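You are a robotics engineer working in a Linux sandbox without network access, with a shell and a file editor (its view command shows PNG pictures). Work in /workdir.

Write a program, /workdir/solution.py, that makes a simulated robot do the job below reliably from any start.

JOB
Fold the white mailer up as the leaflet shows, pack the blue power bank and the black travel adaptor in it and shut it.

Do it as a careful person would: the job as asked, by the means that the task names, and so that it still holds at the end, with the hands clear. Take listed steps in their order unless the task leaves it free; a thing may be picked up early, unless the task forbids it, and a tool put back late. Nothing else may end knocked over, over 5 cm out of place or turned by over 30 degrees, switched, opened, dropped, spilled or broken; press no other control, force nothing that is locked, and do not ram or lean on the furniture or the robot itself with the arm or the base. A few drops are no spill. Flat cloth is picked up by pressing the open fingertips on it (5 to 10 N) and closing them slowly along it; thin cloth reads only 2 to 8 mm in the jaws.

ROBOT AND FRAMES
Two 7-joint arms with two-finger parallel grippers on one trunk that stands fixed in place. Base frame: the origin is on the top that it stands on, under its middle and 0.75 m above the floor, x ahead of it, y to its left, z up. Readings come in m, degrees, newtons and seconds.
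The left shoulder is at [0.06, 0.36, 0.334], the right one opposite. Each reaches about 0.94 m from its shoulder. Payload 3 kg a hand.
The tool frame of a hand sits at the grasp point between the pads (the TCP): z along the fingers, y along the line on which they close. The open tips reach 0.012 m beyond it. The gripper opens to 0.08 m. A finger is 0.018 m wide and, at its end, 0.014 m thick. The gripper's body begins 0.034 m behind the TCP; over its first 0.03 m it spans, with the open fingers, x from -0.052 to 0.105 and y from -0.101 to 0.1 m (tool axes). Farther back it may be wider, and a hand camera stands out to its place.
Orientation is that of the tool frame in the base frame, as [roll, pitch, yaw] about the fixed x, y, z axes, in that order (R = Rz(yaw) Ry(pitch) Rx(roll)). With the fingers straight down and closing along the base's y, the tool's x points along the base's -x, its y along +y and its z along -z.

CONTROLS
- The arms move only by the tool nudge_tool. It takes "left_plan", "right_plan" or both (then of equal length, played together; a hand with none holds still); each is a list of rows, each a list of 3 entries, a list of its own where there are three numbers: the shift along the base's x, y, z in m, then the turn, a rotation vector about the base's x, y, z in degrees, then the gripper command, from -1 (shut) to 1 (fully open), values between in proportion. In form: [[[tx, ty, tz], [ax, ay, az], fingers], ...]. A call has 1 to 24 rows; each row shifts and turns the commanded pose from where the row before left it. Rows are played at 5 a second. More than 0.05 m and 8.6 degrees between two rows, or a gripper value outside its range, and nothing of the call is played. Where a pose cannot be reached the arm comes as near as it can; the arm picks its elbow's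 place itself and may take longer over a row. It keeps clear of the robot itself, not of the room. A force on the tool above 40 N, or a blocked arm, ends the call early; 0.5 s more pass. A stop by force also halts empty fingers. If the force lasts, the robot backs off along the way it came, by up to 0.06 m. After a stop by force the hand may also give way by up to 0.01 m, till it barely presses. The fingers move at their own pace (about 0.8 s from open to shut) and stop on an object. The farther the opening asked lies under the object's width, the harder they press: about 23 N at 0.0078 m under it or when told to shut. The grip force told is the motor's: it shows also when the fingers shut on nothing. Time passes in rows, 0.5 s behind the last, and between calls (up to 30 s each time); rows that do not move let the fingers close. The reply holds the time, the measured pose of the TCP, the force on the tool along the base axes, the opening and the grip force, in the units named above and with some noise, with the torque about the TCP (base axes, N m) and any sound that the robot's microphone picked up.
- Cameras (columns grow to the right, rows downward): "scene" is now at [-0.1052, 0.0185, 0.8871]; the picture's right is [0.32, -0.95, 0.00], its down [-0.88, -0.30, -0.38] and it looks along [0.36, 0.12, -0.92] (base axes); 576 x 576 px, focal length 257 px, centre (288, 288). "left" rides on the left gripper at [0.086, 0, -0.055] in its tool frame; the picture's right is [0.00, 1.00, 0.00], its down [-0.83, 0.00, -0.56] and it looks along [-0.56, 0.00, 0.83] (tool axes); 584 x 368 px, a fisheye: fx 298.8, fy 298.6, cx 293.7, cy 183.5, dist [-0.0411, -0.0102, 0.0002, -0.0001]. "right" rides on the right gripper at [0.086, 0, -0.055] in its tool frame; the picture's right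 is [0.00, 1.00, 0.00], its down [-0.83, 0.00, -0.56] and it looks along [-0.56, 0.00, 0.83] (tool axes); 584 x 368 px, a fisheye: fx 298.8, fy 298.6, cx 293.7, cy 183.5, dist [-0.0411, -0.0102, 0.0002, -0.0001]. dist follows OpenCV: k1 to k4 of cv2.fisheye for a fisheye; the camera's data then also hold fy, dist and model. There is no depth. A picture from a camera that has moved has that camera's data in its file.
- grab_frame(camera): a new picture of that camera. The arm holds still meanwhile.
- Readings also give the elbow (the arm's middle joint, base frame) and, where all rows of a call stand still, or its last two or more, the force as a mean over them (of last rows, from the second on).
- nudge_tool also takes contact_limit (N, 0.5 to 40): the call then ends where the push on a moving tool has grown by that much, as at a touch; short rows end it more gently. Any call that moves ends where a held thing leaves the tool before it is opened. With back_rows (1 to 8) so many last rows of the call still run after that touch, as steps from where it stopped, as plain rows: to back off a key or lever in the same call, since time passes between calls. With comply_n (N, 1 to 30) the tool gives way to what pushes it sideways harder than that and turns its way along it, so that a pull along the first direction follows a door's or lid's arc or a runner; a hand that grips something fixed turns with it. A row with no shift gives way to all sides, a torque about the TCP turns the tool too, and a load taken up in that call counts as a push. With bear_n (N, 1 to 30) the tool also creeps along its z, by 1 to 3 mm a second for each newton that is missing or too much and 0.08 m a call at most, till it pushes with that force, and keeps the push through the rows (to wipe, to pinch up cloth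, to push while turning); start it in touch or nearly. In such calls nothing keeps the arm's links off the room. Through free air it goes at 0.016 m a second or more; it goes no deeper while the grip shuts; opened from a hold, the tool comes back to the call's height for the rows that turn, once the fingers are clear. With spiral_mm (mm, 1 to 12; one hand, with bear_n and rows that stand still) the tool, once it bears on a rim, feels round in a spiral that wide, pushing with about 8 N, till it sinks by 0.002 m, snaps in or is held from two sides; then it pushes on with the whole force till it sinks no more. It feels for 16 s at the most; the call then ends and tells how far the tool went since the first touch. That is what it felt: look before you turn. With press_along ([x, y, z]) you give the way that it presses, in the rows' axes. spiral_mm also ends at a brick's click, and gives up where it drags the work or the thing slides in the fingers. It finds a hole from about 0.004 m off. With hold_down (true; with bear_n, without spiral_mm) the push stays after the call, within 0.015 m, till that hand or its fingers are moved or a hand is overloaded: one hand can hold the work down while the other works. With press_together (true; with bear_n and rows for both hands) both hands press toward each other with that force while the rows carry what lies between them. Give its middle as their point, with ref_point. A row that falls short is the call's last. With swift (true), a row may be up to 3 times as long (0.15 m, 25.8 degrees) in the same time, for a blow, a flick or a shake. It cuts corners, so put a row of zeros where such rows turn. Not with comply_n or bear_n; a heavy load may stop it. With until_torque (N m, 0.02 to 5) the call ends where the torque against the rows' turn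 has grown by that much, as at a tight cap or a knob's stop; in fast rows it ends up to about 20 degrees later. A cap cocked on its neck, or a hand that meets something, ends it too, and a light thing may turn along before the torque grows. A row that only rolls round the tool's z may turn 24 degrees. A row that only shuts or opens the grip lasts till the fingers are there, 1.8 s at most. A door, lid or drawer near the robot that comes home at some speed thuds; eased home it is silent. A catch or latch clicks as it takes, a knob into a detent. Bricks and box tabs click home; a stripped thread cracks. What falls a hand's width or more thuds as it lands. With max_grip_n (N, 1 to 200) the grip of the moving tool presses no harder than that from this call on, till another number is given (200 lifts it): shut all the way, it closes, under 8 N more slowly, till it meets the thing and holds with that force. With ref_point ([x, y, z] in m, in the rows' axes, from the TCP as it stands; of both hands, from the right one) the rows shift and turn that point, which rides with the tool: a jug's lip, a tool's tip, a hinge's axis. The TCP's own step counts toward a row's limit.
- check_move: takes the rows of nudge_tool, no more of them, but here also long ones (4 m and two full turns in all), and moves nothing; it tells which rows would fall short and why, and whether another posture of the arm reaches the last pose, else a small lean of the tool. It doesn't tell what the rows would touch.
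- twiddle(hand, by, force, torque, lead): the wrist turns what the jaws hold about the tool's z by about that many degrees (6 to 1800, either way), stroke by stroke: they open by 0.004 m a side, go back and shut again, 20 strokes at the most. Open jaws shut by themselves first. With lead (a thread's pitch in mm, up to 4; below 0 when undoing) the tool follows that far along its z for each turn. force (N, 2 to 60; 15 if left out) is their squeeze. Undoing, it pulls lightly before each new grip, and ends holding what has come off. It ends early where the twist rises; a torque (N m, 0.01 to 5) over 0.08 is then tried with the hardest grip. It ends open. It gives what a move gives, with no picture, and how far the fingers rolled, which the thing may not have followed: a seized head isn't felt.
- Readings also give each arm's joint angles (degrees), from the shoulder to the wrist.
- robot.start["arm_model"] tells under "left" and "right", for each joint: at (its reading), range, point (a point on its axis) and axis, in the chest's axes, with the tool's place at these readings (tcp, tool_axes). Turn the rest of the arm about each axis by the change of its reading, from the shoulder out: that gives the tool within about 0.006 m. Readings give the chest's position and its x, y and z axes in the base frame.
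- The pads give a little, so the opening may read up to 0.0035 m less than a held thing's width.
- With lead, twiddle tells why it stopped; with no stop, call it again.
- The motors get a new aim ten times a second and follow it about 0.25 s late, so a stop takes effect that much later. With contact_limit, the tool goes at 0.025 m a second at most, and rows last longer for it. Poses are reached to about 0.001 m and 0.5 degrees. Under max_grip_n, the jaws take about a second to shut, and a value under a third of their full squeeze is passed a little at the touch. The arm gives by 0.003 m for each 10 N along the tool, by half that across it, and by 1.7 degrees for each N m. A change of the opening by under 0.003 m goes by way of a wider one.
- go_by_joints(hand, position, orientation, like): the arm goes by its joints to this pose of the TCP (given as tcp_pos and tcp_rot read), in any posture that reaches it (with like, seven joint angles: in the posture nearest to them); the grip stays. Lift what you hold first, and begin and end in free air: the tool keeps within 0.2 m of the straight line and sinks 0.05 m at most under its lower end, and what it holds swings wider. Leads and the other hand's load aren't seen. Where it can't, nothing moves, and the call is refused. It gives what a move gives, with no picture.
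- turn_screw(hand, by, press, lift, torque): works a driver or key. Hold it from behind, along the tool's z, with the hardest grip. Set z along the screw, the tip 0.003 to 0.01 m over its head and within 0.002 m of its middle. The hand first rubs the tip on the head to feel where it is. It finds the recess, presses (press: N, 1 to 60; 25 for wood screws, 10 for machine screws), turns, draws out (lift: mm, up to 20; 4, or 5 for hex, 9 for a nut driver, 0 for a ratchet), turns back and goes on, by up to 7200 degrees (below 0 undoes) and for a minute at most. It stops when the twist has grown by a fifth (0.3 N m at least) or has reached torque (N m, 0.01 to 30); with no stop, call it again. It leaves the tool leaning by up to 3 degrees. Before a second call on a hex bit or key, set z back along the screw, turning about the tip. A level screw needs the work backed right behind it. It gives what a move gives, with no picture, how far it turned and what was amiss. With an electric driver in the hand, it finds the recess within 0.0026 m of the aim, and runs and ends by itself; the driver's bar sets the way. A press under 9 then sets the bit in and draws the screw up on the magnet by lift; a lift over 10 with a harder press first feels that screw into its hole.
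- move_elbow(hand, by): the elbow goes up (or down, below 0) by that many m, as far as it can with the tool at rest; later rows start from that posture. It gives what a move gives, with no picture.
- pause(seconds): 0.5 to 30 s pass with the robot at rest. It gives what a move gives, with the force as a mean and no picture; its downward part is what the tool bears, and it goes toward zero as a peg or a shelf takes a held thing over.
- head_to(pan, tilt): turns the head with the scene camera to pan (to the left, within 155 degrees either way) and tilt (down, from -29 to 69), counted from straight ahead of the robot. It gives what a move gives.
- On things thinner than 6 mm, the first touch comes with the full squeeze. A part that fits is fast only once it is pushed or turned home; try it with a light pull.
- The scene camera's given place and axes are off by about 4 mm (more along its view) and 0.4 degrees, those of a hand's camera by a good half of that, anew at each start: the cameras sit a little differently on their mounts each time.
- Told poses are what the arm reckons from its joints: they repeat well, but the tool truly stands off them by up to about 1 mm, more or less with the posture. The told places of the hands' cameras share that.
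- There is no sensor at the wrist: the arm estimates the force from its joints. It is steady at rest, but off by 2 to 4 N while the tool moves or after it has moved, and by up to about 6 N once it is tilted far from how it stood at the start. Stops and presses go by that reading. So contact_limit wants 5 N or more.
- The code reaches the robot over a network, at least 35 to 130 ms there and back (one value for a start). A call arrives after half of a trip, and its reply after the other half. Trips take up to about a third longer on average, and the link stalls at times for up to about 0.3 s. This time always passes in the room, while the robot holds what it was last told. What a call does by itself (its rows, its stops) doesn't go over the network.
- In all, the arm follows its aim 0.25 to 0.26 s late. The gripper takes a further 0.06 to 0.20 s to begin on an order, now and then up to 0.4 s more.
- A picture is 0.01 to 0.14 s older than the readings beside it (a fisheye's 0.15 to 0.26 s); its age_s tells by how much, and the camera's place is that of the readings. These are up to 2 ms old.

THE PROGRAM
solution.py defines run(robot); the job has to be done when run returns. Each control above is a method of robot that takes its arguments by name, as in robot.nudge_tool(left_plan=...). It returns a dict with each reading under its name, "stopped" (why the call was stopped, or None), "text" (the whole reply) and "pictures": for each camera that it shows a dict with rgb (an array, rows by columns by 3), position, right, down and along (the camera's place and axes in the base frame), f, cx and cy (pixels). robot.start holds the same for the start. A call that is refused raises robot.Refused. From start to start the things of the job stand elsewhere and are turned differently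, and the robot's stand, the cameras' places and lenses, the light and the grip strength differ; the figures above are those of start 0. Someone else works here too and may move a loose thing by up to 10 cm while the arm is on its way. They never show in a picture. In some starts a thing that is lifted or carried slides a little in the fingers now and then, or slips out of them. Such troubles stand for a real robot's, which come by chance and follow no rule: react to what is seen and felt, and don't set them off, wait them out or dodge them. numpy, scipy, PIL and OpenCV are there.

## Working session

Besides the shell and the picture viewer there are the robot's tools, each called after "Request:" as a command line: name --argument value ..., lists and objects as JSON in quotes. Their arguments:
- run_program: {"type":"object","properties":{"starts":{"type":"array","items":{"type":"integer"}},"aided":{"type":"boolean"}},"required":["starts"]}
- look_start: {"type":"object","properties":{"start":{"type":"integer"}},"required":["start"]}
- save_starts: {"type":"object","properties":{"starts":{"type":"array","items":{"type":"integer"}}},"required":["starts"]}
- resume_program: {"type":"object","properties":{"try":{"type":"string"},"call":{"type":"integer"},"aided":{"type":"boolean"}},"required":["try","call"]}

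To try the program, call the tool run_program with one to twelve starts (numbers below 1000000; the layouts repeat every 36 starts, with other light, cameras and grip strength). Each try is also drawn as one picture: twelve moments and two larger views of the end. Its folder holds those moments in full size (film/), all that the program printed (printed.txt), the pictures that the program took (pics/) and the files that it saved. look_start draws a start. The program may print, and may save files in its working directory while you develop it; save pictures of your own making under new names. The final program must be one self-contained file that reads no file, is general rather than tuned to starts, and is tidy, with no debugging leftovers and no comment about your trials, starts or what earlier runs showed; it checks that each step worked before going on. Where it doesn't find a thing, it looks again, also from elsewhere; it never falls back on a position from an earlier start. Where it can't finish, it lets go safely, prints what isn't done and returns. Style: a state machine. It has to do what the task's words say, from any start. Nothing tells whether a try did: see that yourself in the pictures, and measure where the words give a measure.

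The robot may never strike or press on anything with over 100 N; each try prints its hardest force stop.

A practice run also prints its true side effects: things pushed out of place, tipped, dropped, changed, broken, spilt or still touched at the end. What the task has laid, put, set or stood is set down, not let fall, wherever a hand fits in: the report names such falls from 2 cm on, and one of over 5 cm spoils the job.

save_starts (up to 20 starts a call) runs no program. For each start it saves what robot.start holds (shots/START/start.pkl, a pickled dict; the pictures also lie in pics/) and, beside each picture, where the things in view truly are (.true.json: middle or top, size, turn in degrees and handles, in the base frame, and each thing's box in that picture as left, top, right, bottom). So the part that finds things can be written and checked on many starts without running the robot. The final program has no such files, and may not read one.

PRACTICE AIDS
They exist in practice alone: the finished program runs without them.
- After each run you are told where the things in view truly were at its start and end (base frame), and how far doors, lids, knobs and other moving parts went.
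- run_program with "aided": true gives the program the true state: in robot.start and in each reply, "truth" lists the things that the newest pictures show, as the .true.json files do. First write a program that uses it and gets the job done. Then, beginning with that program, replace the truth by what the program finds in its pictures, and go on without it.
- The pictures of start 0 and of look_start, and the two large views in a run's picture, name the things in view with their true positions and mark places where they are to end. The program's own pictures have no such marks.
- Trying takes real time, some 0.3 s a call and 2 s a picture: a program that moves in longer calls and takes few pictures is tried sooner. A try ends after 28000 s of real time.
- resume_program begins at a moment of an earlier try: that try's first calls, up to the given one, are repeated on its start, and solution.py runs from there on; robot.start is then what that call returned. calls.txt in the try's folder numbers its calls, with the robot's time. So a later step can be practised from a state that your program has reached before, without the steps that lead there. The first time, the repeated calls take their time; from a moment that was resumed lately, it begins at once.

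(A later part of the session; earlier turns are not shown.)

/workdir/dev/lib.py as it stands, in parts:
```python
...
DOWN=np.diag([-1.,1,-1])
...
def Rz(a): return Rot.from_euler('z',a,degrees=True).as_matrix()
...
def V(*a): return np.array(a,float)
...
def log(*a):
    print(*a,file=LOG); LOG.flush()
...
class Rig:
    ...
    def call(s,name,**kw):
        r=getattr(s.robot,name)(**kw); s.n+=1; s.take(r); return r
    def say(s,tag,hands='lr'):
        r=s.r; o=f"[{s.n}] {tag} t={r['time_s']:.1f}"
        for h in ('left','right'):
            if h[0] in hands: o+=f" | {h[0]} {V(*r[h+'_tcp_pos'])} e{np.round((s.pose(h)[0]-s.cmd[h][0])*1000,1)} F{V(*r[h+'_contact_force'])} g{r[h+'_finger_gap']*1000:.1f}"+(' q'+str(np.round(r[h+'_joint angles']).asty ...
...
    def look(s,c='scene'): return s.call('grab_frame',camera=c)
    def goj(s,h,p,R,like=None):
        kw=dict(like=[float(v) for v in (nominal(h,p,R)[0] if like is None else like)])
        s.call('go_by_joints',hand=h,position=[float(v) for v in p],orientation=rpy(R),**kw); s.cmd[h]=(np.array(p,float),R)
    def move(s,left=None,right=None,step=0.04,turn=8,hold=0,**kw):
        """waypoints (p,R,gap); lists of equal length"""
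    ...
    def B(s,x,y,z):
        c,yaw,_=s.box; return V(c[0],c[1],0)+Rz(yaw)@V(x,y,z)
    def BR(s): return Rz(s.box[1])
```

```bash
cd /workdir; ls; ls dev; cat dev/lib.py; cat dev/kin.py; cat dev/mk.sh
```

```text
__pycache__
dev
pics
runs
shots
solution.py
start0
tmp
e1.py
e2.py
e3.py
e4.py
e5.py
e6.py
e7.py
e8.py
kin.py
lib.py
mk.sh
import numpy as np, json, math
from scipy.spatial.transform import Rotation as Rot
DOWN=np.diag([-1.,1,-1])
def Rx(a): return Rot.from_euler('x',a,degrees=True).as_matrix()
def Ry(a): return Rot.from_euler('y',a,degrees=True).as_matrix()
def Rz(a): return Rot.from_euler('z',a,degrees=True).as_matrix()
def rpy(R): return Rot.from_matrix(R).as_euler('xyz',degrees=True).tolist()
def V(*a): return np.array(a,float)
CAM=V(0.086,0,-0.055)
LOG=open('log.txt','w')
def log(*a):
    print(*a,file=LOG); LOG.flush()
np.set_printoptions(precision=4,suppress=True,linewidth=200)
SH={'front wall':'F','back wall':'B','lid':'L','tuck flap':'T','left front ear':'lfe','right front ear':'rfe','left back ear':'lbe','right back ear':'rbe','left outer wall':'lo','left wall top':'lt','left inner wall':'li','right outer wall':'ro','right wall top':'rt','right inner wall':'ri','left lid wing':'lw','right lid wing':'rw'}
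class Rig:
    def __init__(s,robot):
        s.robot=robot; s.r=robot.start; s.cmd={}; s.g={}; s.box=None; s.ang={}; s.n=0; s.things={}
        for h in ('left','right'):
            s.cmd[h]=s.pose(h); s.g[h]=s.r[h+'_finger_gap'] if s.r[h+'_grip_force']<3 else 0
        s.take(s.r)
    def pose(s,h): return V(*s.r[h+'_tcp_pos']),Rot.from_euler('xyz',s.r[h+'_tcp_rot'],degrees=True).as_matrix()
    def take(s,r):
        if 'time_s' in r: s.r=r
        s.seen={}
        tr=r.get('truth',[])
        if isinstance(tr,dict): tr=tr.get('things',[])
        for t in tr:
            n=t['name']; s.things[n]=t
            if n=='white mailer': s.box=(V(*t['centre']),t['yaw'],t.get('tilt'))
            elif n.startswith('white mailer ') and n[13:] in SH: s.ang[SH[n[13:]]]=t['now']; s.seen[SH[n[13:]]]=t['now']
    def call(s,name,**kw):
        r=getattr(s.robot,name)(**kw); s.n+=1; s.take(r); return r
    def say(s,tag,hands='lr'):
        r=s.r; o=f"[{s.n}] {tag} t={r['time_s']:.1f}"
        for h in ('left','right'):
            if h[0] in hands: o+=f" | {h[0]} {V(*r[h+'_tcp_pos'])} e{np.round((s.pose(h)[0]-s.cmd[h][0])*1000,1)} F{V(*r[h+'_contact_force'])} g{r[h+'_finger_gap']*1000:.1f}"+(' q'+str(np.round(r[h+'_joint angles']).astype(int).tolist()).replace(' ','') if 'q' in hands else '')
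        if r['stopped']: o+=' STOP '+str(r['stopped'])[:90]
        extra=[l for l in r['text'].split('\n') if not l.startswith(('left_','right_','time_s','chest','head pan','pictures','truth','left joints','right joints','stopped','stops so far'))]
        log(o,'| box',s.box[0],s.box[1],s.box[2],' '.join(f'{k}={v:.0f}' for k,v in s.seen.items() if abs(v)>0.5),' '.join(extra)[:300])
    def look(s,c='scene'): return s.call('grab_frame',camera=c)
    def goj(s,h,p,R,like=None):
        kw=dict(like=[float(v) for v in (nominal(h,p,R)[0] if like is None else like)])
        s.call('go_by_joints',hand=h,position=[float(v) for v in p],orientation=rpy(R),**kw); s.cmd[h]=(np.array(p,float),R)
    def move(s,left=None,right=None,step=0.04,turn=8,hold=0,**kw):
        """waypoints (p,R,gap); lists of equal length"""
        W={h:(w if isinstance(w,list) else [w]) for h,w in (('left',left),('right',right)) if w is not None}
        rows={h:[] for h in W}; cur={h:(s.cmd[h][0],s.cmd[h][1],s.g[h]) for h in W}
        for i in range(max(len(w) for w in W.values())):
            n=1; D={}
            for h in W:
                p,R,g=W[h][min(i,len(W[h])-1)]
                p=cur[h][0] if p is None else np.array(p,float); R=cur[h][1] if R is None else R; g=cur[h][2] if g is None else g
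                dp=p-cur[h][0]; dr=Rot.from_matrix(R@cur[h][1].T).as_rotvec(degrees=True)
                n=max(n,math.ceil(np.linalg.norm(dp)/step-1e-9),math.ceil(np.linalg.norm(dr)/turn-1e-9)); D[h]=(dp,dr,cur[h][2],g); cur[h]=(p,R,g)
            for h in W:
                dp,dr,g0,g=D[h]
                for k in range(n): rows[h].append([(dp/n).tolist(),(dr/n).tolist(),float(np.clip(g/0.04-1,-1,1))])
        for h in W:
            for k in range(hold): rows[h].append([[0,0,0],[0,0,0],rows[h][-1][2]])
        N=len(next(iter(rows.values())))
        for a in range(0,N,24):
            r=s.call('nudge_tool',**{h+'_plan':rows[h][a:a+24] for h in W},**kw)
            if r['stopped']: break
        for h in W:
            s.g[h]=cur[h][2]
            s.cmd[h]=s.pose(h) if r['stopped'] or (h+' hand out of reach') in r['text'] else cur[h][:2]
        return r
    def B(s,x,y,z):
        c,yaw,_=s.box; return V(c[0],c[1],0)+Rz(yaw)@V(x,y,z)
    def BR(s): return Rz(s.box[1])
# ---- arm model
LO=np.array([-164,-99,-164,6,-164,-33,-209.]); HI=np.array([164,99,164,174,164,179,119.])
DH=[(0,0.333,0),(0,0,-90),(0,0.316,90),(0.0825,0,90),(-0.0825,0.384,-90),(0,0,90),(0.088,0,90)]
def frames(h,q):
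    m=1 if h=='right' else -1
    qs=np.radians([m*q[0],q[1],m*q[2],-q[3],m*q[4],180-q[5],m*q[6]+180])
    T=np.eye(4); T[:3,3]=(0.06,-0.36*m,0.001); out=[]
    for (a,d,al),t in zip(DH,qs):
        ca,sa=math.cos(math.radians(al)),math.sin(math.radians(al)); c,s=math.cos(t),math.sin(t)
        T=T@np.array([[c,-s,0,a],[s*ca,c*ca,-sa,-sa*d],[s*sa,c*sa,ca,ca*d],[0,0,0,1]]); out.append(T)
    E=np.diag([1.,1,1,1]); E[2,3]=0.2072
    out.append(T@E); return out
def jac(h,F):
    m=1 if h=='right' else -1
    sg=np.array([m,1,m,-1,m,-1,m]); A=np.array([f[:3,2] for f in F[:7]])*sg[:,None]; P=np.array([f[:3,3] for f in F[:7]])
    return np.vstack([np.cross(A,F[7][:3,3]-P).T,0.3*A.T])
def ik(h,p,R,q0,it=40,null=0.0,ref=None):
    q=np.array(q0,float)
    for i in range(it):
        F=frames(h,q); e=np.r_[p-F[7][:3,3],0.3*Rot.from_matrix(R@F[7][:3,:3].T).as_rotvec()]
        if np.linalg.norm(e)<2e-5 and (null==0 or i>15): break
        J=jac(h,F); Ji=J.T@np.linalg.inv(J@J.T+1e-5*np.eye(6)); dq=np.degrees(Ji@e)
        if null and i<15: dq+=null*(np.eye(7)-Ji@J)@((ref-q)*np.array([0,0,1,0,1,0,0]))
        dq*=min(1,20/max(np.abs(dq).max(),1e-9)); q=np.clip(q+dq,LO,HI)
    return q,np.linalg.norm(e)
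def nominal(h,p,R):
    m=1 if h=='right' else -1
    az=math.degrees(math.atan2(p[1]+0.36*m,p[0]-0.06)); psi=math.degrees(math.atan2(-R[0,1],R[1,1]))
    q7=(m*(az-psi)+225)%360-225
    return ik(h,np.array(p,float),R,[m*az,15,0,145,0,20,np.clip(q7,-205,115)],null=0.5,ref=np.zeros(7))
#!/bin/bash
cd /workdir; cat dev/lib.py dev/kin.py "$@" > solution.py; python3 -m py_compile solution.py
```

View /workdir/runs/014_start9/pics/005_left.png

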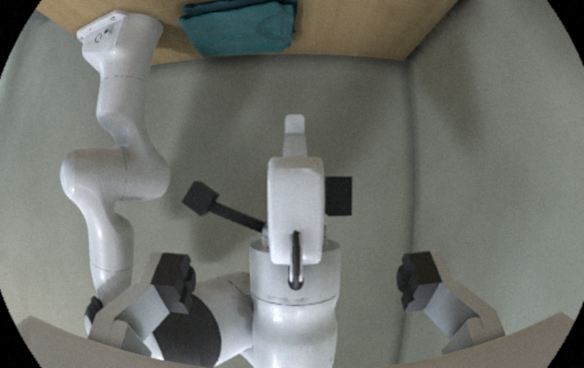

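View /workdir/runs/014_start9/pics/013_left.png

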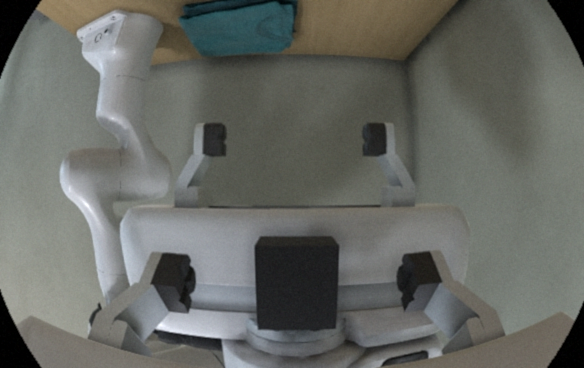

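View /workdir/start0/pics/000_scene.png

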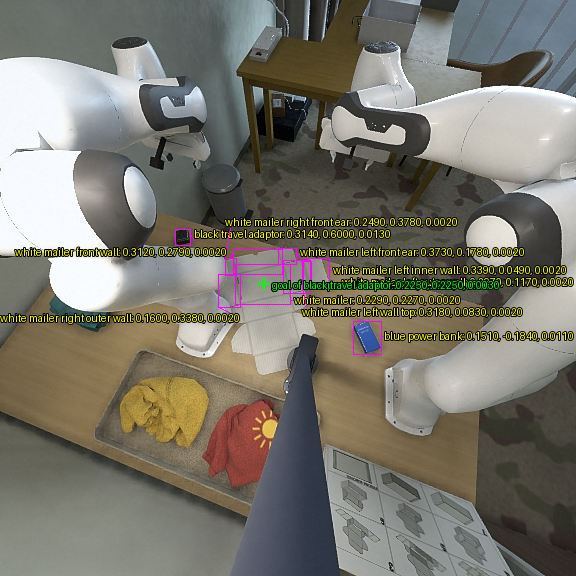

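```bash
cd /workdir; python3 -c "
from PIL import Image
ims=[Image.open(f'runs/014_start26/pics/{n}_right.png') for n in ('003','007','010','013','015')]+[Image.open('runs/014_start9/pics/007_left.png')]
W=Image.new('RGB',(584*2,368*3))
for i,m in enumerate(ims): W.paste(m,((i%2)*584,(i//2)*368))
W.save('tmp/m.png')"; cat dev/e6.py; cat runs/014_start26/log.txt
```

```text
TIP=0.0124
def run(robot):
    g=Rig(robot); log(g.box,g.ang)
    X=0.03
    B0=g.box
    def P(y,z):
        return V(B0[0][0],B0[0][1],0)+Rz(B0[1])@V(X,y,z)
    L=0.0725; W=0.0145
    def arc(a,bias=0):
        s,c=np.sin(np.radians(a)),np.cos(np.radians(a))
        if a<=90: return (P(-0.0615-L*c-W+bias-0.0015*s,TIP+L*s-0.010),None,None)
        return (P(-0.0615-0.062*c-W-0.0015*s,TIP+0.0015+0.062*s-0.0015*c),None,None)
    g.move(left=[(g.B(0.06,0,0.04),None,None),(g.B(0.2,0,0.03),None,None)]); g.move(left=(g.B(0.2,0,0.018),None,None),step=0.005); g.move(left=(g.B(0.2,0,TIP+0.003-0.007),None,None),step=0.0015,hold=1); g.say('hold','lq')
    g.move(right=[(P(-0.16,0.07),None,None),arc(21,-0.008),arc(21,0)],step=0.02,hold=1); g.say('re','r')
    a0=21
    for a in (30,45):
        g.move(right=[arc(b,0.001) for b in np.linspace(a0,a,4)[1:]],hold=1); g.say('arc %d'%a,'r'); a0=a
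        if g.ang['F']<a*0.6: return
    for top in (65,90,90,110,130,150,170):
        g.move(right=[arc(b) for b in np.arange(top,a0-1,-10)[::-1]],hold=2); g.say('arc %d'%top,'r')
        if top==90 and a0>30: g.call('pause',seconds=10); g.say('held','r')
        if g.ang['F']<top*0.7: return
        a0=max(20,top*0.4)
        g.move(right=[arc(b,-0.002) for b in np.arange(top,a0-1,-8)],hold=2); g.say('release','r')
        if top in (130,): g.call('pause',seconds=5); g.say('wait','r')
(array([0.228, 0.082, 0.002]), 87.0, 0) 1798054030.1112235
[1] go t=1.8 | l [0.35   0.5505 0.3001] e[0.  0.5 0.1] F[ 0.3 -0.5  0.4] g80.0 q[-34,-34,1,156,1,58,-34] | r [ 0.6542 -0.0386  0.309 ] e[-0.2  0.4 -0.1] F[-0.9  0.   0.6] g80.0 q[25,24,4,90,-2,67,30] | box [0.228 0.082 0.002] 87.0 0  
[2] go t=4.0 | l [0.3498 0.5505 0.3001] e[-0.2  0.5  0.1] F[-0.6 -0.6  0. ] g80.0 q[-34,-34,1,156,1,58,-34] | r [0.2002 0.0619 0.2188] e[ 0.2 -0.1 -0.1] F[1.6 0.4 0.6] g80.0 q[71,2,3,131,-6,66,-13] | box [0.228 0.082 0.002] 87.0 0  
refused it found no way there; nothing moved
[4] go t=5.3 | l [0.3499 0.5506 0.3001] e[-0.1  0.6  0.1] F[-0.6  0.   0.4] g80.0 q[-34,-34,1,156,1,58,-34] | r [0.2699 0.0115 0.1188] e[-0.1 -0.5 -0.1] F[1.8 0.4 1.9] g80.0 q[65,11,-1,138,-11,50,-18] | box [0.228 0.082 0.002] 87.0 0  
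refused it found no way there; nothing moved
[6] go t=9.4 | l [0.3498 0.5506 0.3001] e[-0.2  0.6  0.1] F[0.  1.1 1.2] g80.0 q[-34,-34,1,156,1,58,-34] | r [ 0.231  -0.      0.1755] e[-0.2 -0.  -0.2] F[ 0.5 -2.  -1.1] g80.0 q[42,8,7,136,35,74,-151] | box [0.228 0.082 0.002] 87.0 0  
[8] go t=11.2 | l [0.3498 0.5507 0.3001] e[-0.2  0.7  0.1] F[-0.2  1.   1. ] g80.0 q[-34,-34,1,156,1,58,-34] | r [0.2114 0.1063 0.326 ] e[-0.3  0.4  0. ] F[ 1.  -0.2 -0.2] g80.0 q[53,15,9,102,24,103,-147] | box [0.228 0.082 0.002] 87.0 0  
[10] go t=14.8 | l [0.3498 0.5505 0.3001] e[-0.2  0.5  0.1] F[0.8 0.9 0.7] g80.0 q[-34,-34,1,156,1,58,-34] | r [ 0.0197 -0.059   0.2646] e[-0.   0.2 -0. ] F[ 0.5  0.6 -0.2] g80.0 q[80,-52,21,174,26,46,-30] | box [0.228 0.082 0.002] 87.0 0  
1798054053.8832548
```

View /workdir/tmp/m.png

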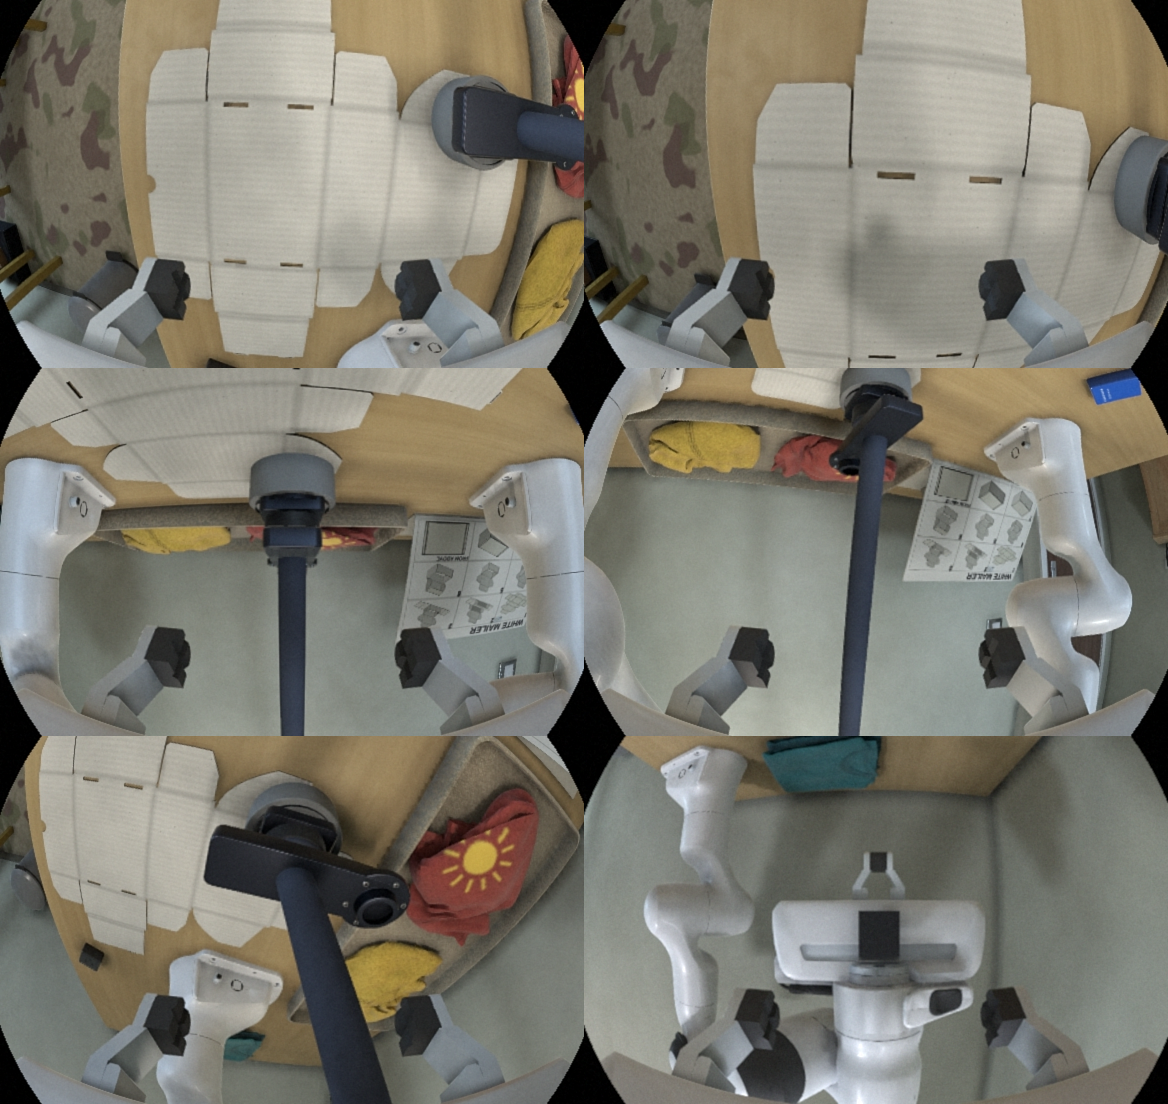

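```bash
cd /workdir; cat > dev/fold.py <<'EOF'
# ---- fold helpers
TIPC=np.array([[a*0.009,b*0.014,0.0124] for a in(-1,1) for b in(-1,1)])
UP=V(0,0,1)
def sup(R,n): return float((TIPC@R.T@n).max())
def lean(v,a):
    v=V(v[0],v[1],0); v/=np.linalg.norm(v); return Rot.from_rotvec(np.cross(UP,v)*np.radians(a)).as_matrix()
def over(R,p,z):
    """TCP such that the middle of the tip stands over p, lowest point at z"""
    q=V(p[0],p[1],0)-R@V(0,0,0.0124); q[2]=z+sup(R,-UP); return q
def other(h): return 'left' if h=='right' else 'right'
def hold(g,h,p,R,z=0.003,deep=0.006,joints=True):
    if joints: g.goj(h,over(R,p,z+0.08),R)
    g.move(**{h:(over(R,p,z+0.005),R,0.0)},step=0.02,hold=1)
    g.move(**{h:(over(R,p,z-deep),R,0.0)},step=0.002,hold=1)
def lift(g,h,dz=0.06,d=(0,0,0)):
    g.move(**{h:(g.cmd[h][0]+V(0,0,dz)+V(*d),None,None)},step=0.02)
class Flap:
    def __init__(s,g,X,Y,u,L,R):
        s.o=g.B(X,Y,0); s.u=g.BR()@V(u[0],u[1],0); s.L=L; s.R=R
    def at(s,d,z):
        """pose with the pushing lower edge of the tip at distance d from the hinge and height z"""
        p=s.o-s.R@V(0,0,0.0124); p[2]=0
        p=p+s.u*(d-(p-s.o)@s.u+sup(s.R,-s.u)); p[2]=z+sup(s.R,-UP); return (p,s.R,0.0)
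    def arc(s,a,lap,bias=0):
        sn,c=np.sin(np.radians(a)),np.cos(np.radians(a))
        if a<=90: return s.at(s.L*c+0.0015*sn-bias,max(0.001,0.0015+s.L*sn-lap))
        r=s.L-lap; return s.at(r*c+0.0015*sn,0.0015+r*sn-0.0015*c)
EOF
cat > dev/e9.py <<'EOF'
def run(robot):
    g=Rig(robot); log(g.box,g.ang)
    RL=lean((1,0),22)@g.BR()@DOWN; RR=g.BR()@Rz(180)@DOWN
    g.goj('right',V(0.35,-0.2,0.25),RR)
    hold(g,'left',g.B(-0.06,0.215,0),RL); g.say('hold','lq')
    f=Flap(g,0.082,0.217,(1,0),0.055,RR)
    g.goj('right',f.at(0.065,0.06)[0],RR); g.move(right=f.at(0.062,0.008),step=0.02,hold=1); g.move(right=f.at(0.06,0.001),step=0.003,hold=1)
    g.look('scene'); g.say('down','rq'); log(list(g.seen))
    if 'rw' not in g.seen: g.look('right'); log(list(g.seen))
    g.move(right=f.at(0.052,0.001),step=0.002,hold=1); g.say('touch','r')
    for a0,a1 in ((0,15),(15,30),(30,40)):
        g.move(right=[f.arc(a,0.0005,0.003) for a in np.linspace(a0,a1,6)[1:]],hold=1); g.say('lift %d'%a1,'r')
    g.move(right=[f.arc(a,0.0005+(a-40)/20*0.0095,0.002) for a in np.linspace(40,60,6)[1:]],hold=1); g.say('slide 60','r')
    if g.ang['rw']<40: return
    g.move(right=[f.arc(a,0.01) for a in (70,80,90,100,110,120)],hold=1); g.say('120','r')
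    lift(g,'left',0.05,(0,0.06,0)); g.say('released','l')
    for a in (130,140,150,160,170,178):
        r=g.move(right=[f.arc(a-5,0.01),f.arc(a,0.01)],hold=2); g.say('%d'%a,'r')
        if r['stopped'] or r['right_contact_force'][2]>15: break
    g.call('pause',seconds=6); g.say('held','r')
    g.move(right=[f.arc(b,0.01) for b in np.arange(a,60,-10)],hold=2); g.say('back','r')
    g.look('scene')
EOF
dev/mk.sh dev/fold.py dev/e9.py
```

```text
(no output)
```

Request:
run_program --starts '[9]' --aided true

```text
start 9: the program ran to its end; ended at 23 s after 13 calls; force stops 0; side effects: post box lid is still touched; picture: runs/015_start9/film.png
truly, at the start (base frame, m): white mailer middle [0.078, 0.155, 0.002], turned -91.0 degrees; blue power bank middle [0.261, 0.551, 0.011], turned 72.0 degrees; white mailer inside top [0.082, 0.155, 0.003], turned -91.0 degrees; black travel adaptor middle [0.256, -0.165, 0.013], turned 87.0 degrees; yellow long-sleeved t-shirt middle [0.565, 0.044, 0.024], its own corners (two of the hem, then the upper outer ends) [[0.627, 0.084, 0.009], [0.631, 0.043, 0.006], [0.601, -0.035, 0.008], [0.488, 0.052, 0.006]], the middle of its top edge [0.589, -0.039, 0.006], 18% lying open; red t-shirt middle [0.552, 0.34, 0.023], its own corners (two of the hem, then the upper outer ends) [[0.636, 0.308, 0.007], [0.553, 0.295, 0.026], [0.521, 0.387, 0.006], [0.629, 0.224, 0.006]], the middle of its top edge [0.461, 0.346, 0.008], 25% lying open; laundry tray middle [0.56, 0.19, 0.02], turned -90.0 degrees; white mailer tuck flap middle [0.365, 0.149, 0.002], turned to -0.0 degrees (shut 90.0, open 0.0); mailer leaflet middle [0.591, 0.748, 0.133], turned -91.0 degrees; white mailer left lid wing middle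 [0.275, 0.26, 0.002], turned to 0.0 degrees (shut 90.0, open 0.0); white mailer right lid wing middle [0.27, 0.041, 0.002], turned to 0.0 degrees (shut 90.0, open 0.0); white mailer lid middle [0.272, 0.151, 0.002], turned to -0.0 degrees (shut 90.0, open 0.0); white mailer left back ear middle [0.177, 0.271, 0.002], turned to 0.0 degrees (shut 90.0, open 0.0); white mailer left inner wall middle [0.082, 0.364, 0.002], turned to 0.0 degrees (shut 90.0, open 0.0); white mailer right back ear middle [0.171, 0.035, 0.002], turned to 0.0 degrees (shut 90.0, open 0.0)
truly, at the end (base frame, m): white mailer middle [0.078, 0.155, 0.002], turned -91.0 degrees; blue power bank middle [0.261, 0.551, 0.011], turned 72.0 degrees; white mailer inside top [0.082, 0.155, 0.003], turned -91.0 degrees; black travel adaptor middle [0.256, -0.165, 0.013], turned 87.0 degrees; white mailer right lid wing middle [0.27, 0.041, 0.002], turned to -0.0 degrees (shut 90.0, open 0.0); white mailer left lid wing middle [0.275, 0.26, 0.002], turned to 0.1 degrees (shut 90.0, open 0.0); white mailer lid middle [0.272, 0.151, 0.002], turned to -0.0 degrees (shut 90.0, open 0.0); white mailer tuck flap middle [0.365, 0.149, 0.002], turned to 0.1 degrees (shut 90.0, open 0.0); white mailer right back ear middle [0.172, 0.035, 0.002], turned to -0.0 degrees (shut 90.0, open 0.0); white mailer left back ear middle [0.177, 0.271, 0.002], turned to 0.1 degrees (shut 90.0, open 0.0); white mailer back wall middle [0.176, 0.153, 0.002], turned to -0.0 degrees (shut 90.0, open 0.0); white mailer right outer wall middle [0.075, 0.025, 0.002], turned to -0.0 degrees (shut 90.0, open 0.0); white mailer right wall top middle [0.074, -0.015, 0.002], turned to -0.0 degrees (shut 90.0, open 0.0); white mailer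 left outer wall middle [0.081, 0.285, 0.002], turned to 0.0 degrees (shut 90.0, open 0.0); white mailer right inner wall middle [0.073, -0.054, 0.002], turned to -0.0 degrees (shut 90.0, open 0.0); laundry tray middle [0.56, 0.19, 0.02], turned -90.0 degrees
truly, parts that move: white mailer tuck flap turns from 90 (shut) to 0 (open) degrees: -0 at the start, -0 to 0.1 on the way, 0.1 at the end; white mailer left lid wing turns from 90 (shut) to 0 (open) degrees: 0 at the start, 0 to 0.1 on the way, 0.1 at the end; white mailer right lid wing turns from 90 (shut) to 0 (open) degrees: 0 at the start, -0.1 to 0 on the way, -0 at the end; white mailer lid turns from 90 (shut) to 0 (open) degrees: -0 at the start, -0 to -0 on the way, -0 at the end; white mailer left back ear turns from 90 (shut) to 0 (open) degrees: 0 at the start, 0 to 0.1 on the way, 0.1 at the end; white mailer left inner wall turns from 90 (shut) to 0 (open) degrees: 0 at the start, 0 to 0 on the way, -0 at the end; white mailer right back ear turns from 90 (shut) to 0 (open) degrees: 0 at the start, 0 to 0 on the way, -0 at the end; white mailer right inner wall turns from 90 (shut) to 0 (open) degrees: 0 at the start, 0 to 0 on the way, -0 at the end
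```

```bash
cd /workdir; cat $(ls -d runs/*|tail -1)/log.txt; cat runs/015_start9/calls.txt; cat runs/006_start*/log.txt runs/007_start*/log.txt | cut -c1-220 | tail -40
```

```text
(array([0.078, 0.155, 0.002]), -91.0, 0) {'T': -0.0, 'lw': 0.0, 'rw': 0.0, 'L': -0.0, 'lbe': 0.0, 'li': 0.0, 'rbe': 0.0}
[4] hold t=8.9 | l [0.2984 0.2112 0.0176] e[-0.3 -0.   3.8] F[-2.3  1.9 16.3] g0.0 q[29,15,2,161,25,26,-85] | box [0.078 0.155 0.002] -91.0 0  
[8] down t=14.2 | r [0.2925 0.0003 0.0155] e[0.2 0.1 2.1] F[ 0.9 -2.5  5.4] g0.0 q[56,24,0,148,-3,8,-30] | box [0.078 0.155 0.002] -91.0 0  
['rw', 'lw', 'L', 'T', 'rbe', 'lbe', 'B', 'ro', 'ri', 'lo']
[9] touch t=15.9 | r [0.2926 0.0072 0.0152] e[ 0.1 -1.   1.8] F[ 0.3 -6.6  6.2] g0.0 | box [0.078 0.155 0.002] -91.0 0  
[10] lift 15 t=17.6 | r [0.2923 0.0098 0.0277] e[-0.2  0.1  0.1] F[ 1.5  1.3 -0.8] g0.0 | box [0.078 0.155 0.002] -91.0 0  
[11] lift 30 t=19.4 | r [0.2923 0.0148 0.0407] e[-0.3 -0.1 -0.2] F[ 1.4 -0.1 -1. ] g0.0 | box [0.078 0.155 0.002] -91.0 0  
[12] lift 40 t=21.2 | r [0.2924 0.0199 0.0493] e[-0.3 -0.2  0.5] F[ 1.3 -0.4 -0.9] g0.0 | box [0.078 0.155 0.002] -91.0 0  
[13] slide 60 t=22.9 | r [0.2922 0.0337 0.0523] e[-0.7  0.3  0.8] F[ 1.2 -0.8 -0.3] g0.0 | box [0.078 0.155 0.002] -91.0 0  
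1 3.2 s go_by_joints
2 5.4 s go_by_joints
3 7.0 s nudge_tool
4 8.9 s nudge_tool
5 11.0 s go_by_joints
6 12.8 s nudge_tool
7 14.2 s nudge_tool
8 14.3 s grab_frame
9 15.9 s nudge_tool
10 17.6 s nudge_tool
11 19.4 s nudge_tool
12 21.2 s nudge_tool
13 22.9 s nudge_tool
(array([0.228, 0.082, 0.002]), 87.0, 0)
[2] up t=5.3 | l [0.3498 0.0999 0.2501] e[-0.2 -0.1  0.1] F[0.9 0.9 1.4] g60.0 | box [0.228 0.082 0.002] 87.0 0  
[3] over t=7.7 | l [0.2284 0.0819 0.0258] e[ 0.4 -0.1  0.8] F[1.1 0.2 0.8] g60.0 | box [0.228 0.082 0.002] 87.0 0  
[4] press t=9.7 | l [0.229  0.0823 0.0153] e[1.  0.3 2.8] F[-0.6  2.9  8. ] g59.8 | box [0.228 0.082 0.002] 87.0 0  
[54.1, 18.2, -3.5, 163.6, -32.5, -2.0, -9.7]
[5] drag[0.003, 0, 0] t=11.0 | l [0.2314 0.0824 0.0154] e[0.4 0.4 2.9] F[-3.1  1.5  8. ] g60.1 | box [0.229 0.082 0.002] 87.0 0  
[6] drag[0.003, 0, 0] t=12.4 | l [0.2347 0.0827 0.0154] e[0.7 0.7 2.9] F[-2.4  1.2  8.6] g60.1 | box [0.229 0.082 0.002] 87.0 0  
[7] drag[0.003, 0, 0] t=13.8 | l [0.2378 0.0827 0.0152] e[0.8 0.7 2.7] F[-2.7  1.2  8.2] g59.8 | box [0.231 0.082 0.002] 87.0 0  
[8] drag[0.003, 0, 0] t=15.1 | l [0.2404 0.0827 0.0152] e[0.4 0.7 2.7] F[-1.6  2.2  8. ] g59.8 | box [0.231 0.082 0.002] 87.0 0  
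[9] drag[0.01, 0, 0] t=16.6 | l [0.2466 0.0827 0.0152] e[0. 0. 0.] F[-0.3  0.4  0.7] g60.0 STOP stopped in row 5 (left hand): the force on the tool passed its limit at 40 N (the readings are from after the stop); the com
[10] drag[0.01, 0, 0] t=18.9 | l [0.2594 0.0815 0.0154] e[-0.6 -0.5  2.9] F[-4.2  1.6 10.2] g59.8 | box [0.235 0.081 0.002] 87.0 0  stops so far: 1, the hardest at 40 N
[11] drag[0, -0.003, 0] t=20.3 | l [0.2603 0.0792 0.0154] e[0.3 0.2 2.9] F[-0.6  4.1 12.2] g59.7 | box [0.235 0.08  0.002] 87.0 0  stops so far: 1, the hardest at 40 N
[12] drag[0, -0.003, 0] t=21.3 | l [0.2599 0.0777 0.0154] e[0. 0. 0.] F[0.1 0.2 0.5] g59.8 STOP stopped in row 3 (left hand): the force on the tool passed its limit at 40 N (the readings are from after the stop); the com
[13] drag[0, -0.003, 0] t=22.9 | l [0.26   0.0739 0.0153] e[0.  0.9 2.8] F[-0.1  5.6 10.4] g60.0 | box [0.236 0.078 0.002] 87.0 0  stops so far: 2, the hardest at 40 N
[14] drag[0, -0.003, 0] t=24.0 | l [0.2603 0.0715 0.0155] e[0. 0. 0.] F[-0.2  1.1  1.5] g60.0 STOP stopped in row 3 (left hand): the force on the tool passed its limit at 40 N (the readings are from after the stop); the 
[15] drag[0, -0.02, 0] t=25.5 | l [0.2602 0.0615 0.0154] e[0. 0. 0.] F[0.5 0.5 2.5] g60.0 STOP stopped in row 5 (left hand): the force on the tool passed its limit at 40 N (the readings are from after the stop); the comm
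[16] drag[0, -0.02, 0] t=26.8 | l [0.2595 0.0432 0.0157] e[0. 0. 0.] F[-1.2  0.2  2.3] g60.0 STOP stopped in row 4 (left hand): the force on the tool passed its limit at 40 N (the readings are from after the stop); the c
[17] drag[0, -0.03, 0] t=27.7 | l [0.2606 0.0378 0.0155] e[0. 0. 0.] F[ 0.7 -0.6 -0.1] g60.0 STOP stopped in row 2 (left hand): the force on the tool passed its limit at 40 N (the readings are from after the stop); the c
[18] seen t=27.7 | l [0.2606 0.0378 0.0155] e[0. 0. 0.] F[ 0.7 -0.6 -0.1] g60.0 STOP stopped in row 2 (left hand): the force on the tool passed its limit at 40 N (the readings are from after the stop); the commanded pose
[19] turn t=29.3 | l [0.2606 0.0377 0.0155] e[ 0.  -0.1  0. ] F[ 1.  -0.5  0.1] g60.0 | box [0.236 0.071 0.002] 87.0 0  stops so far: 6, the hardest at 40 N
[20] off t=30.3 | l [0.2613 0.0378 0.0654] e[ 0.7  0.  -0.1] F[ 1.1 -0.6 -0.5] g60.0 | box [0.236 0.071 0.002] 87.0 0  stops so far: 6, the hardest at 40 N
(array([0.228, 0.082, 0.002]), 87.0, 0)
[1] up t=5.4 | l [0.42   0.2001 0.25  ] e[0.  0.1 0. ] F[1.1 1.  1.6] g0.0 | r [ 0.3494 -0.1994  0.2499] e[-0.6  0.6 -0.1] F[ 1.9  0.3 -1.2] g80.0 | box [0.228 0.082 0.002] 87.0 0  
['rfe', 'li', 'F', 'lfe', 'lt', 'ro', 'rt', 'lo', 'ri', 'lbe', 'rbe', 'B']
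[4] over t=7.9 | l [0.3796 0.1039 0.0254] e[-0.8 -0.2  0.4] F[1.2 0.2 1.2] g0.0 | r [ 0.2188 -0.0768  0.0258] e[-0.8  1.   0.8] F[ 1.  -1.6  0.6] g80.0 | box [0.228 0.082 0.002] 87.0 0  
[5] press t=9.9 | l [0.3796 0.1041 0.0126] e[-0.8  0.   1.2] F[0.3 1.9 2. ] g0.0 | r [ 0.2189 -0.0768  0.0153] e[-0.7  1.   4.9] F[ 0.2 -4.  14.4] g80.0 | box [0.228 0.082 0.002] 87.0 0  
[6] hover t=11.0 | l [0.3804 0.104  0.014 ] e[ 0.  -0.1  0.6] F[-0.3  0.7  0.7] g0.0 | box [0.228 0.082 0.002] 87.0 0  
[7] in -0.146 t=12.6 | l [0.3752 0.1041 0.0142] e[-0.2 -0.2  0.8] F[1.  0.1 1.4] g0.0 | box [0.228 0.082 0.002] 87.0 0  
[8] in -0.144 t=13.8 | l [0.3734 0.1041 0.0141] e[ 0.  -0.3  0.7] F[0.7 0.3 0.4] g0.0 | box [0.228 0.082 0.002] 87.0 0  
[9] in -0.143 t=14.9 | l [0.3725 0.1049 0.014 ] e[0.1 0.4 0.6] F[1.2 0.5 0.2] g0.0 | box [0.228 0.082 0.002] 87.0 0  
[10] in -0.142 t=16.1 | l [0.372  0.1049 0.0141] e[0.6 0.4 0.7] F[3.3 2.  0.6] g0.0 | box [0.228 0.082 0.002] 87.0 0  
[11] in -0.141 t=17.2 | l [0.3706 0.1055 0.0142] e[0.2 0.9 0.8] F[ 4.6  2.  -0.7] g0.0 | box [0.227 0.083 0.002] 88.0 0  
[13] arc 4 t=18.9 | l [0.3698 0.1053 0.0192] e[-0.   0.7  0.7] F[ 4.1  1.5 -1.2] g0.0 | box [0.226 0.083 0.002] 88.0 0 F=3 
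[14] arc 8 t=20.4 | l [0.3691 0.1053 0.0244] e[0.2 0.6 0.9] F[ 3.7 -1.  -0.7] g0.0 | box [0.225 0.083 0.004] 88.0 1 lt=1 lo=1 F=5 lbe=1 lfe=1 lw=1 
[15] arc 14 t=22.0 | l [0.3666 0.1048 0.0317] e[-0.2  0.   0.8] F[ 0.2  0.3 -0.3] g0.0 | box [0.225 0.083 0.002] 88.0 0 lbe=1 lfe=1 lw=1 
[16] arc 20 t=23.6 | l [0.3641 0.105  0.0396] e[0.1 0.1 1.4] F[-0.1  1.  -0.4] g0.0 | box [0.225 0.083 0.002] 88.0 0 lbe=1 lfe=1 lw=1 
[17] arc 30 t=25.1 | l [0.3576 0.1053 0.0504] e[-0.1  0.1  0.8] F[ 1.2 -0.2 -1.2] g0.0 | box [0.226 0.083 0.002] 88.0 0 lbe=1 lfe=1 lw=1 
[19] release t=26.8 | l [0.3823 0.1039 0.0505] e[-0.3 -0.   0.9] F[-0.6  0.7  0.1] g0.0 | box [0.226 0.083 0.002] 88.0 0 lbe=1 lfe=1 lw=1 
[20] wait t=30.3 | l [0.3823 0.1039 0.0505] e[-0.3 -0.   0.9] F[-0.4  0.2 -0.1] g0.0 | box [0.226 0.083 0.002] 88.0 0 lbe=1 lfe=1 lw=1 
```

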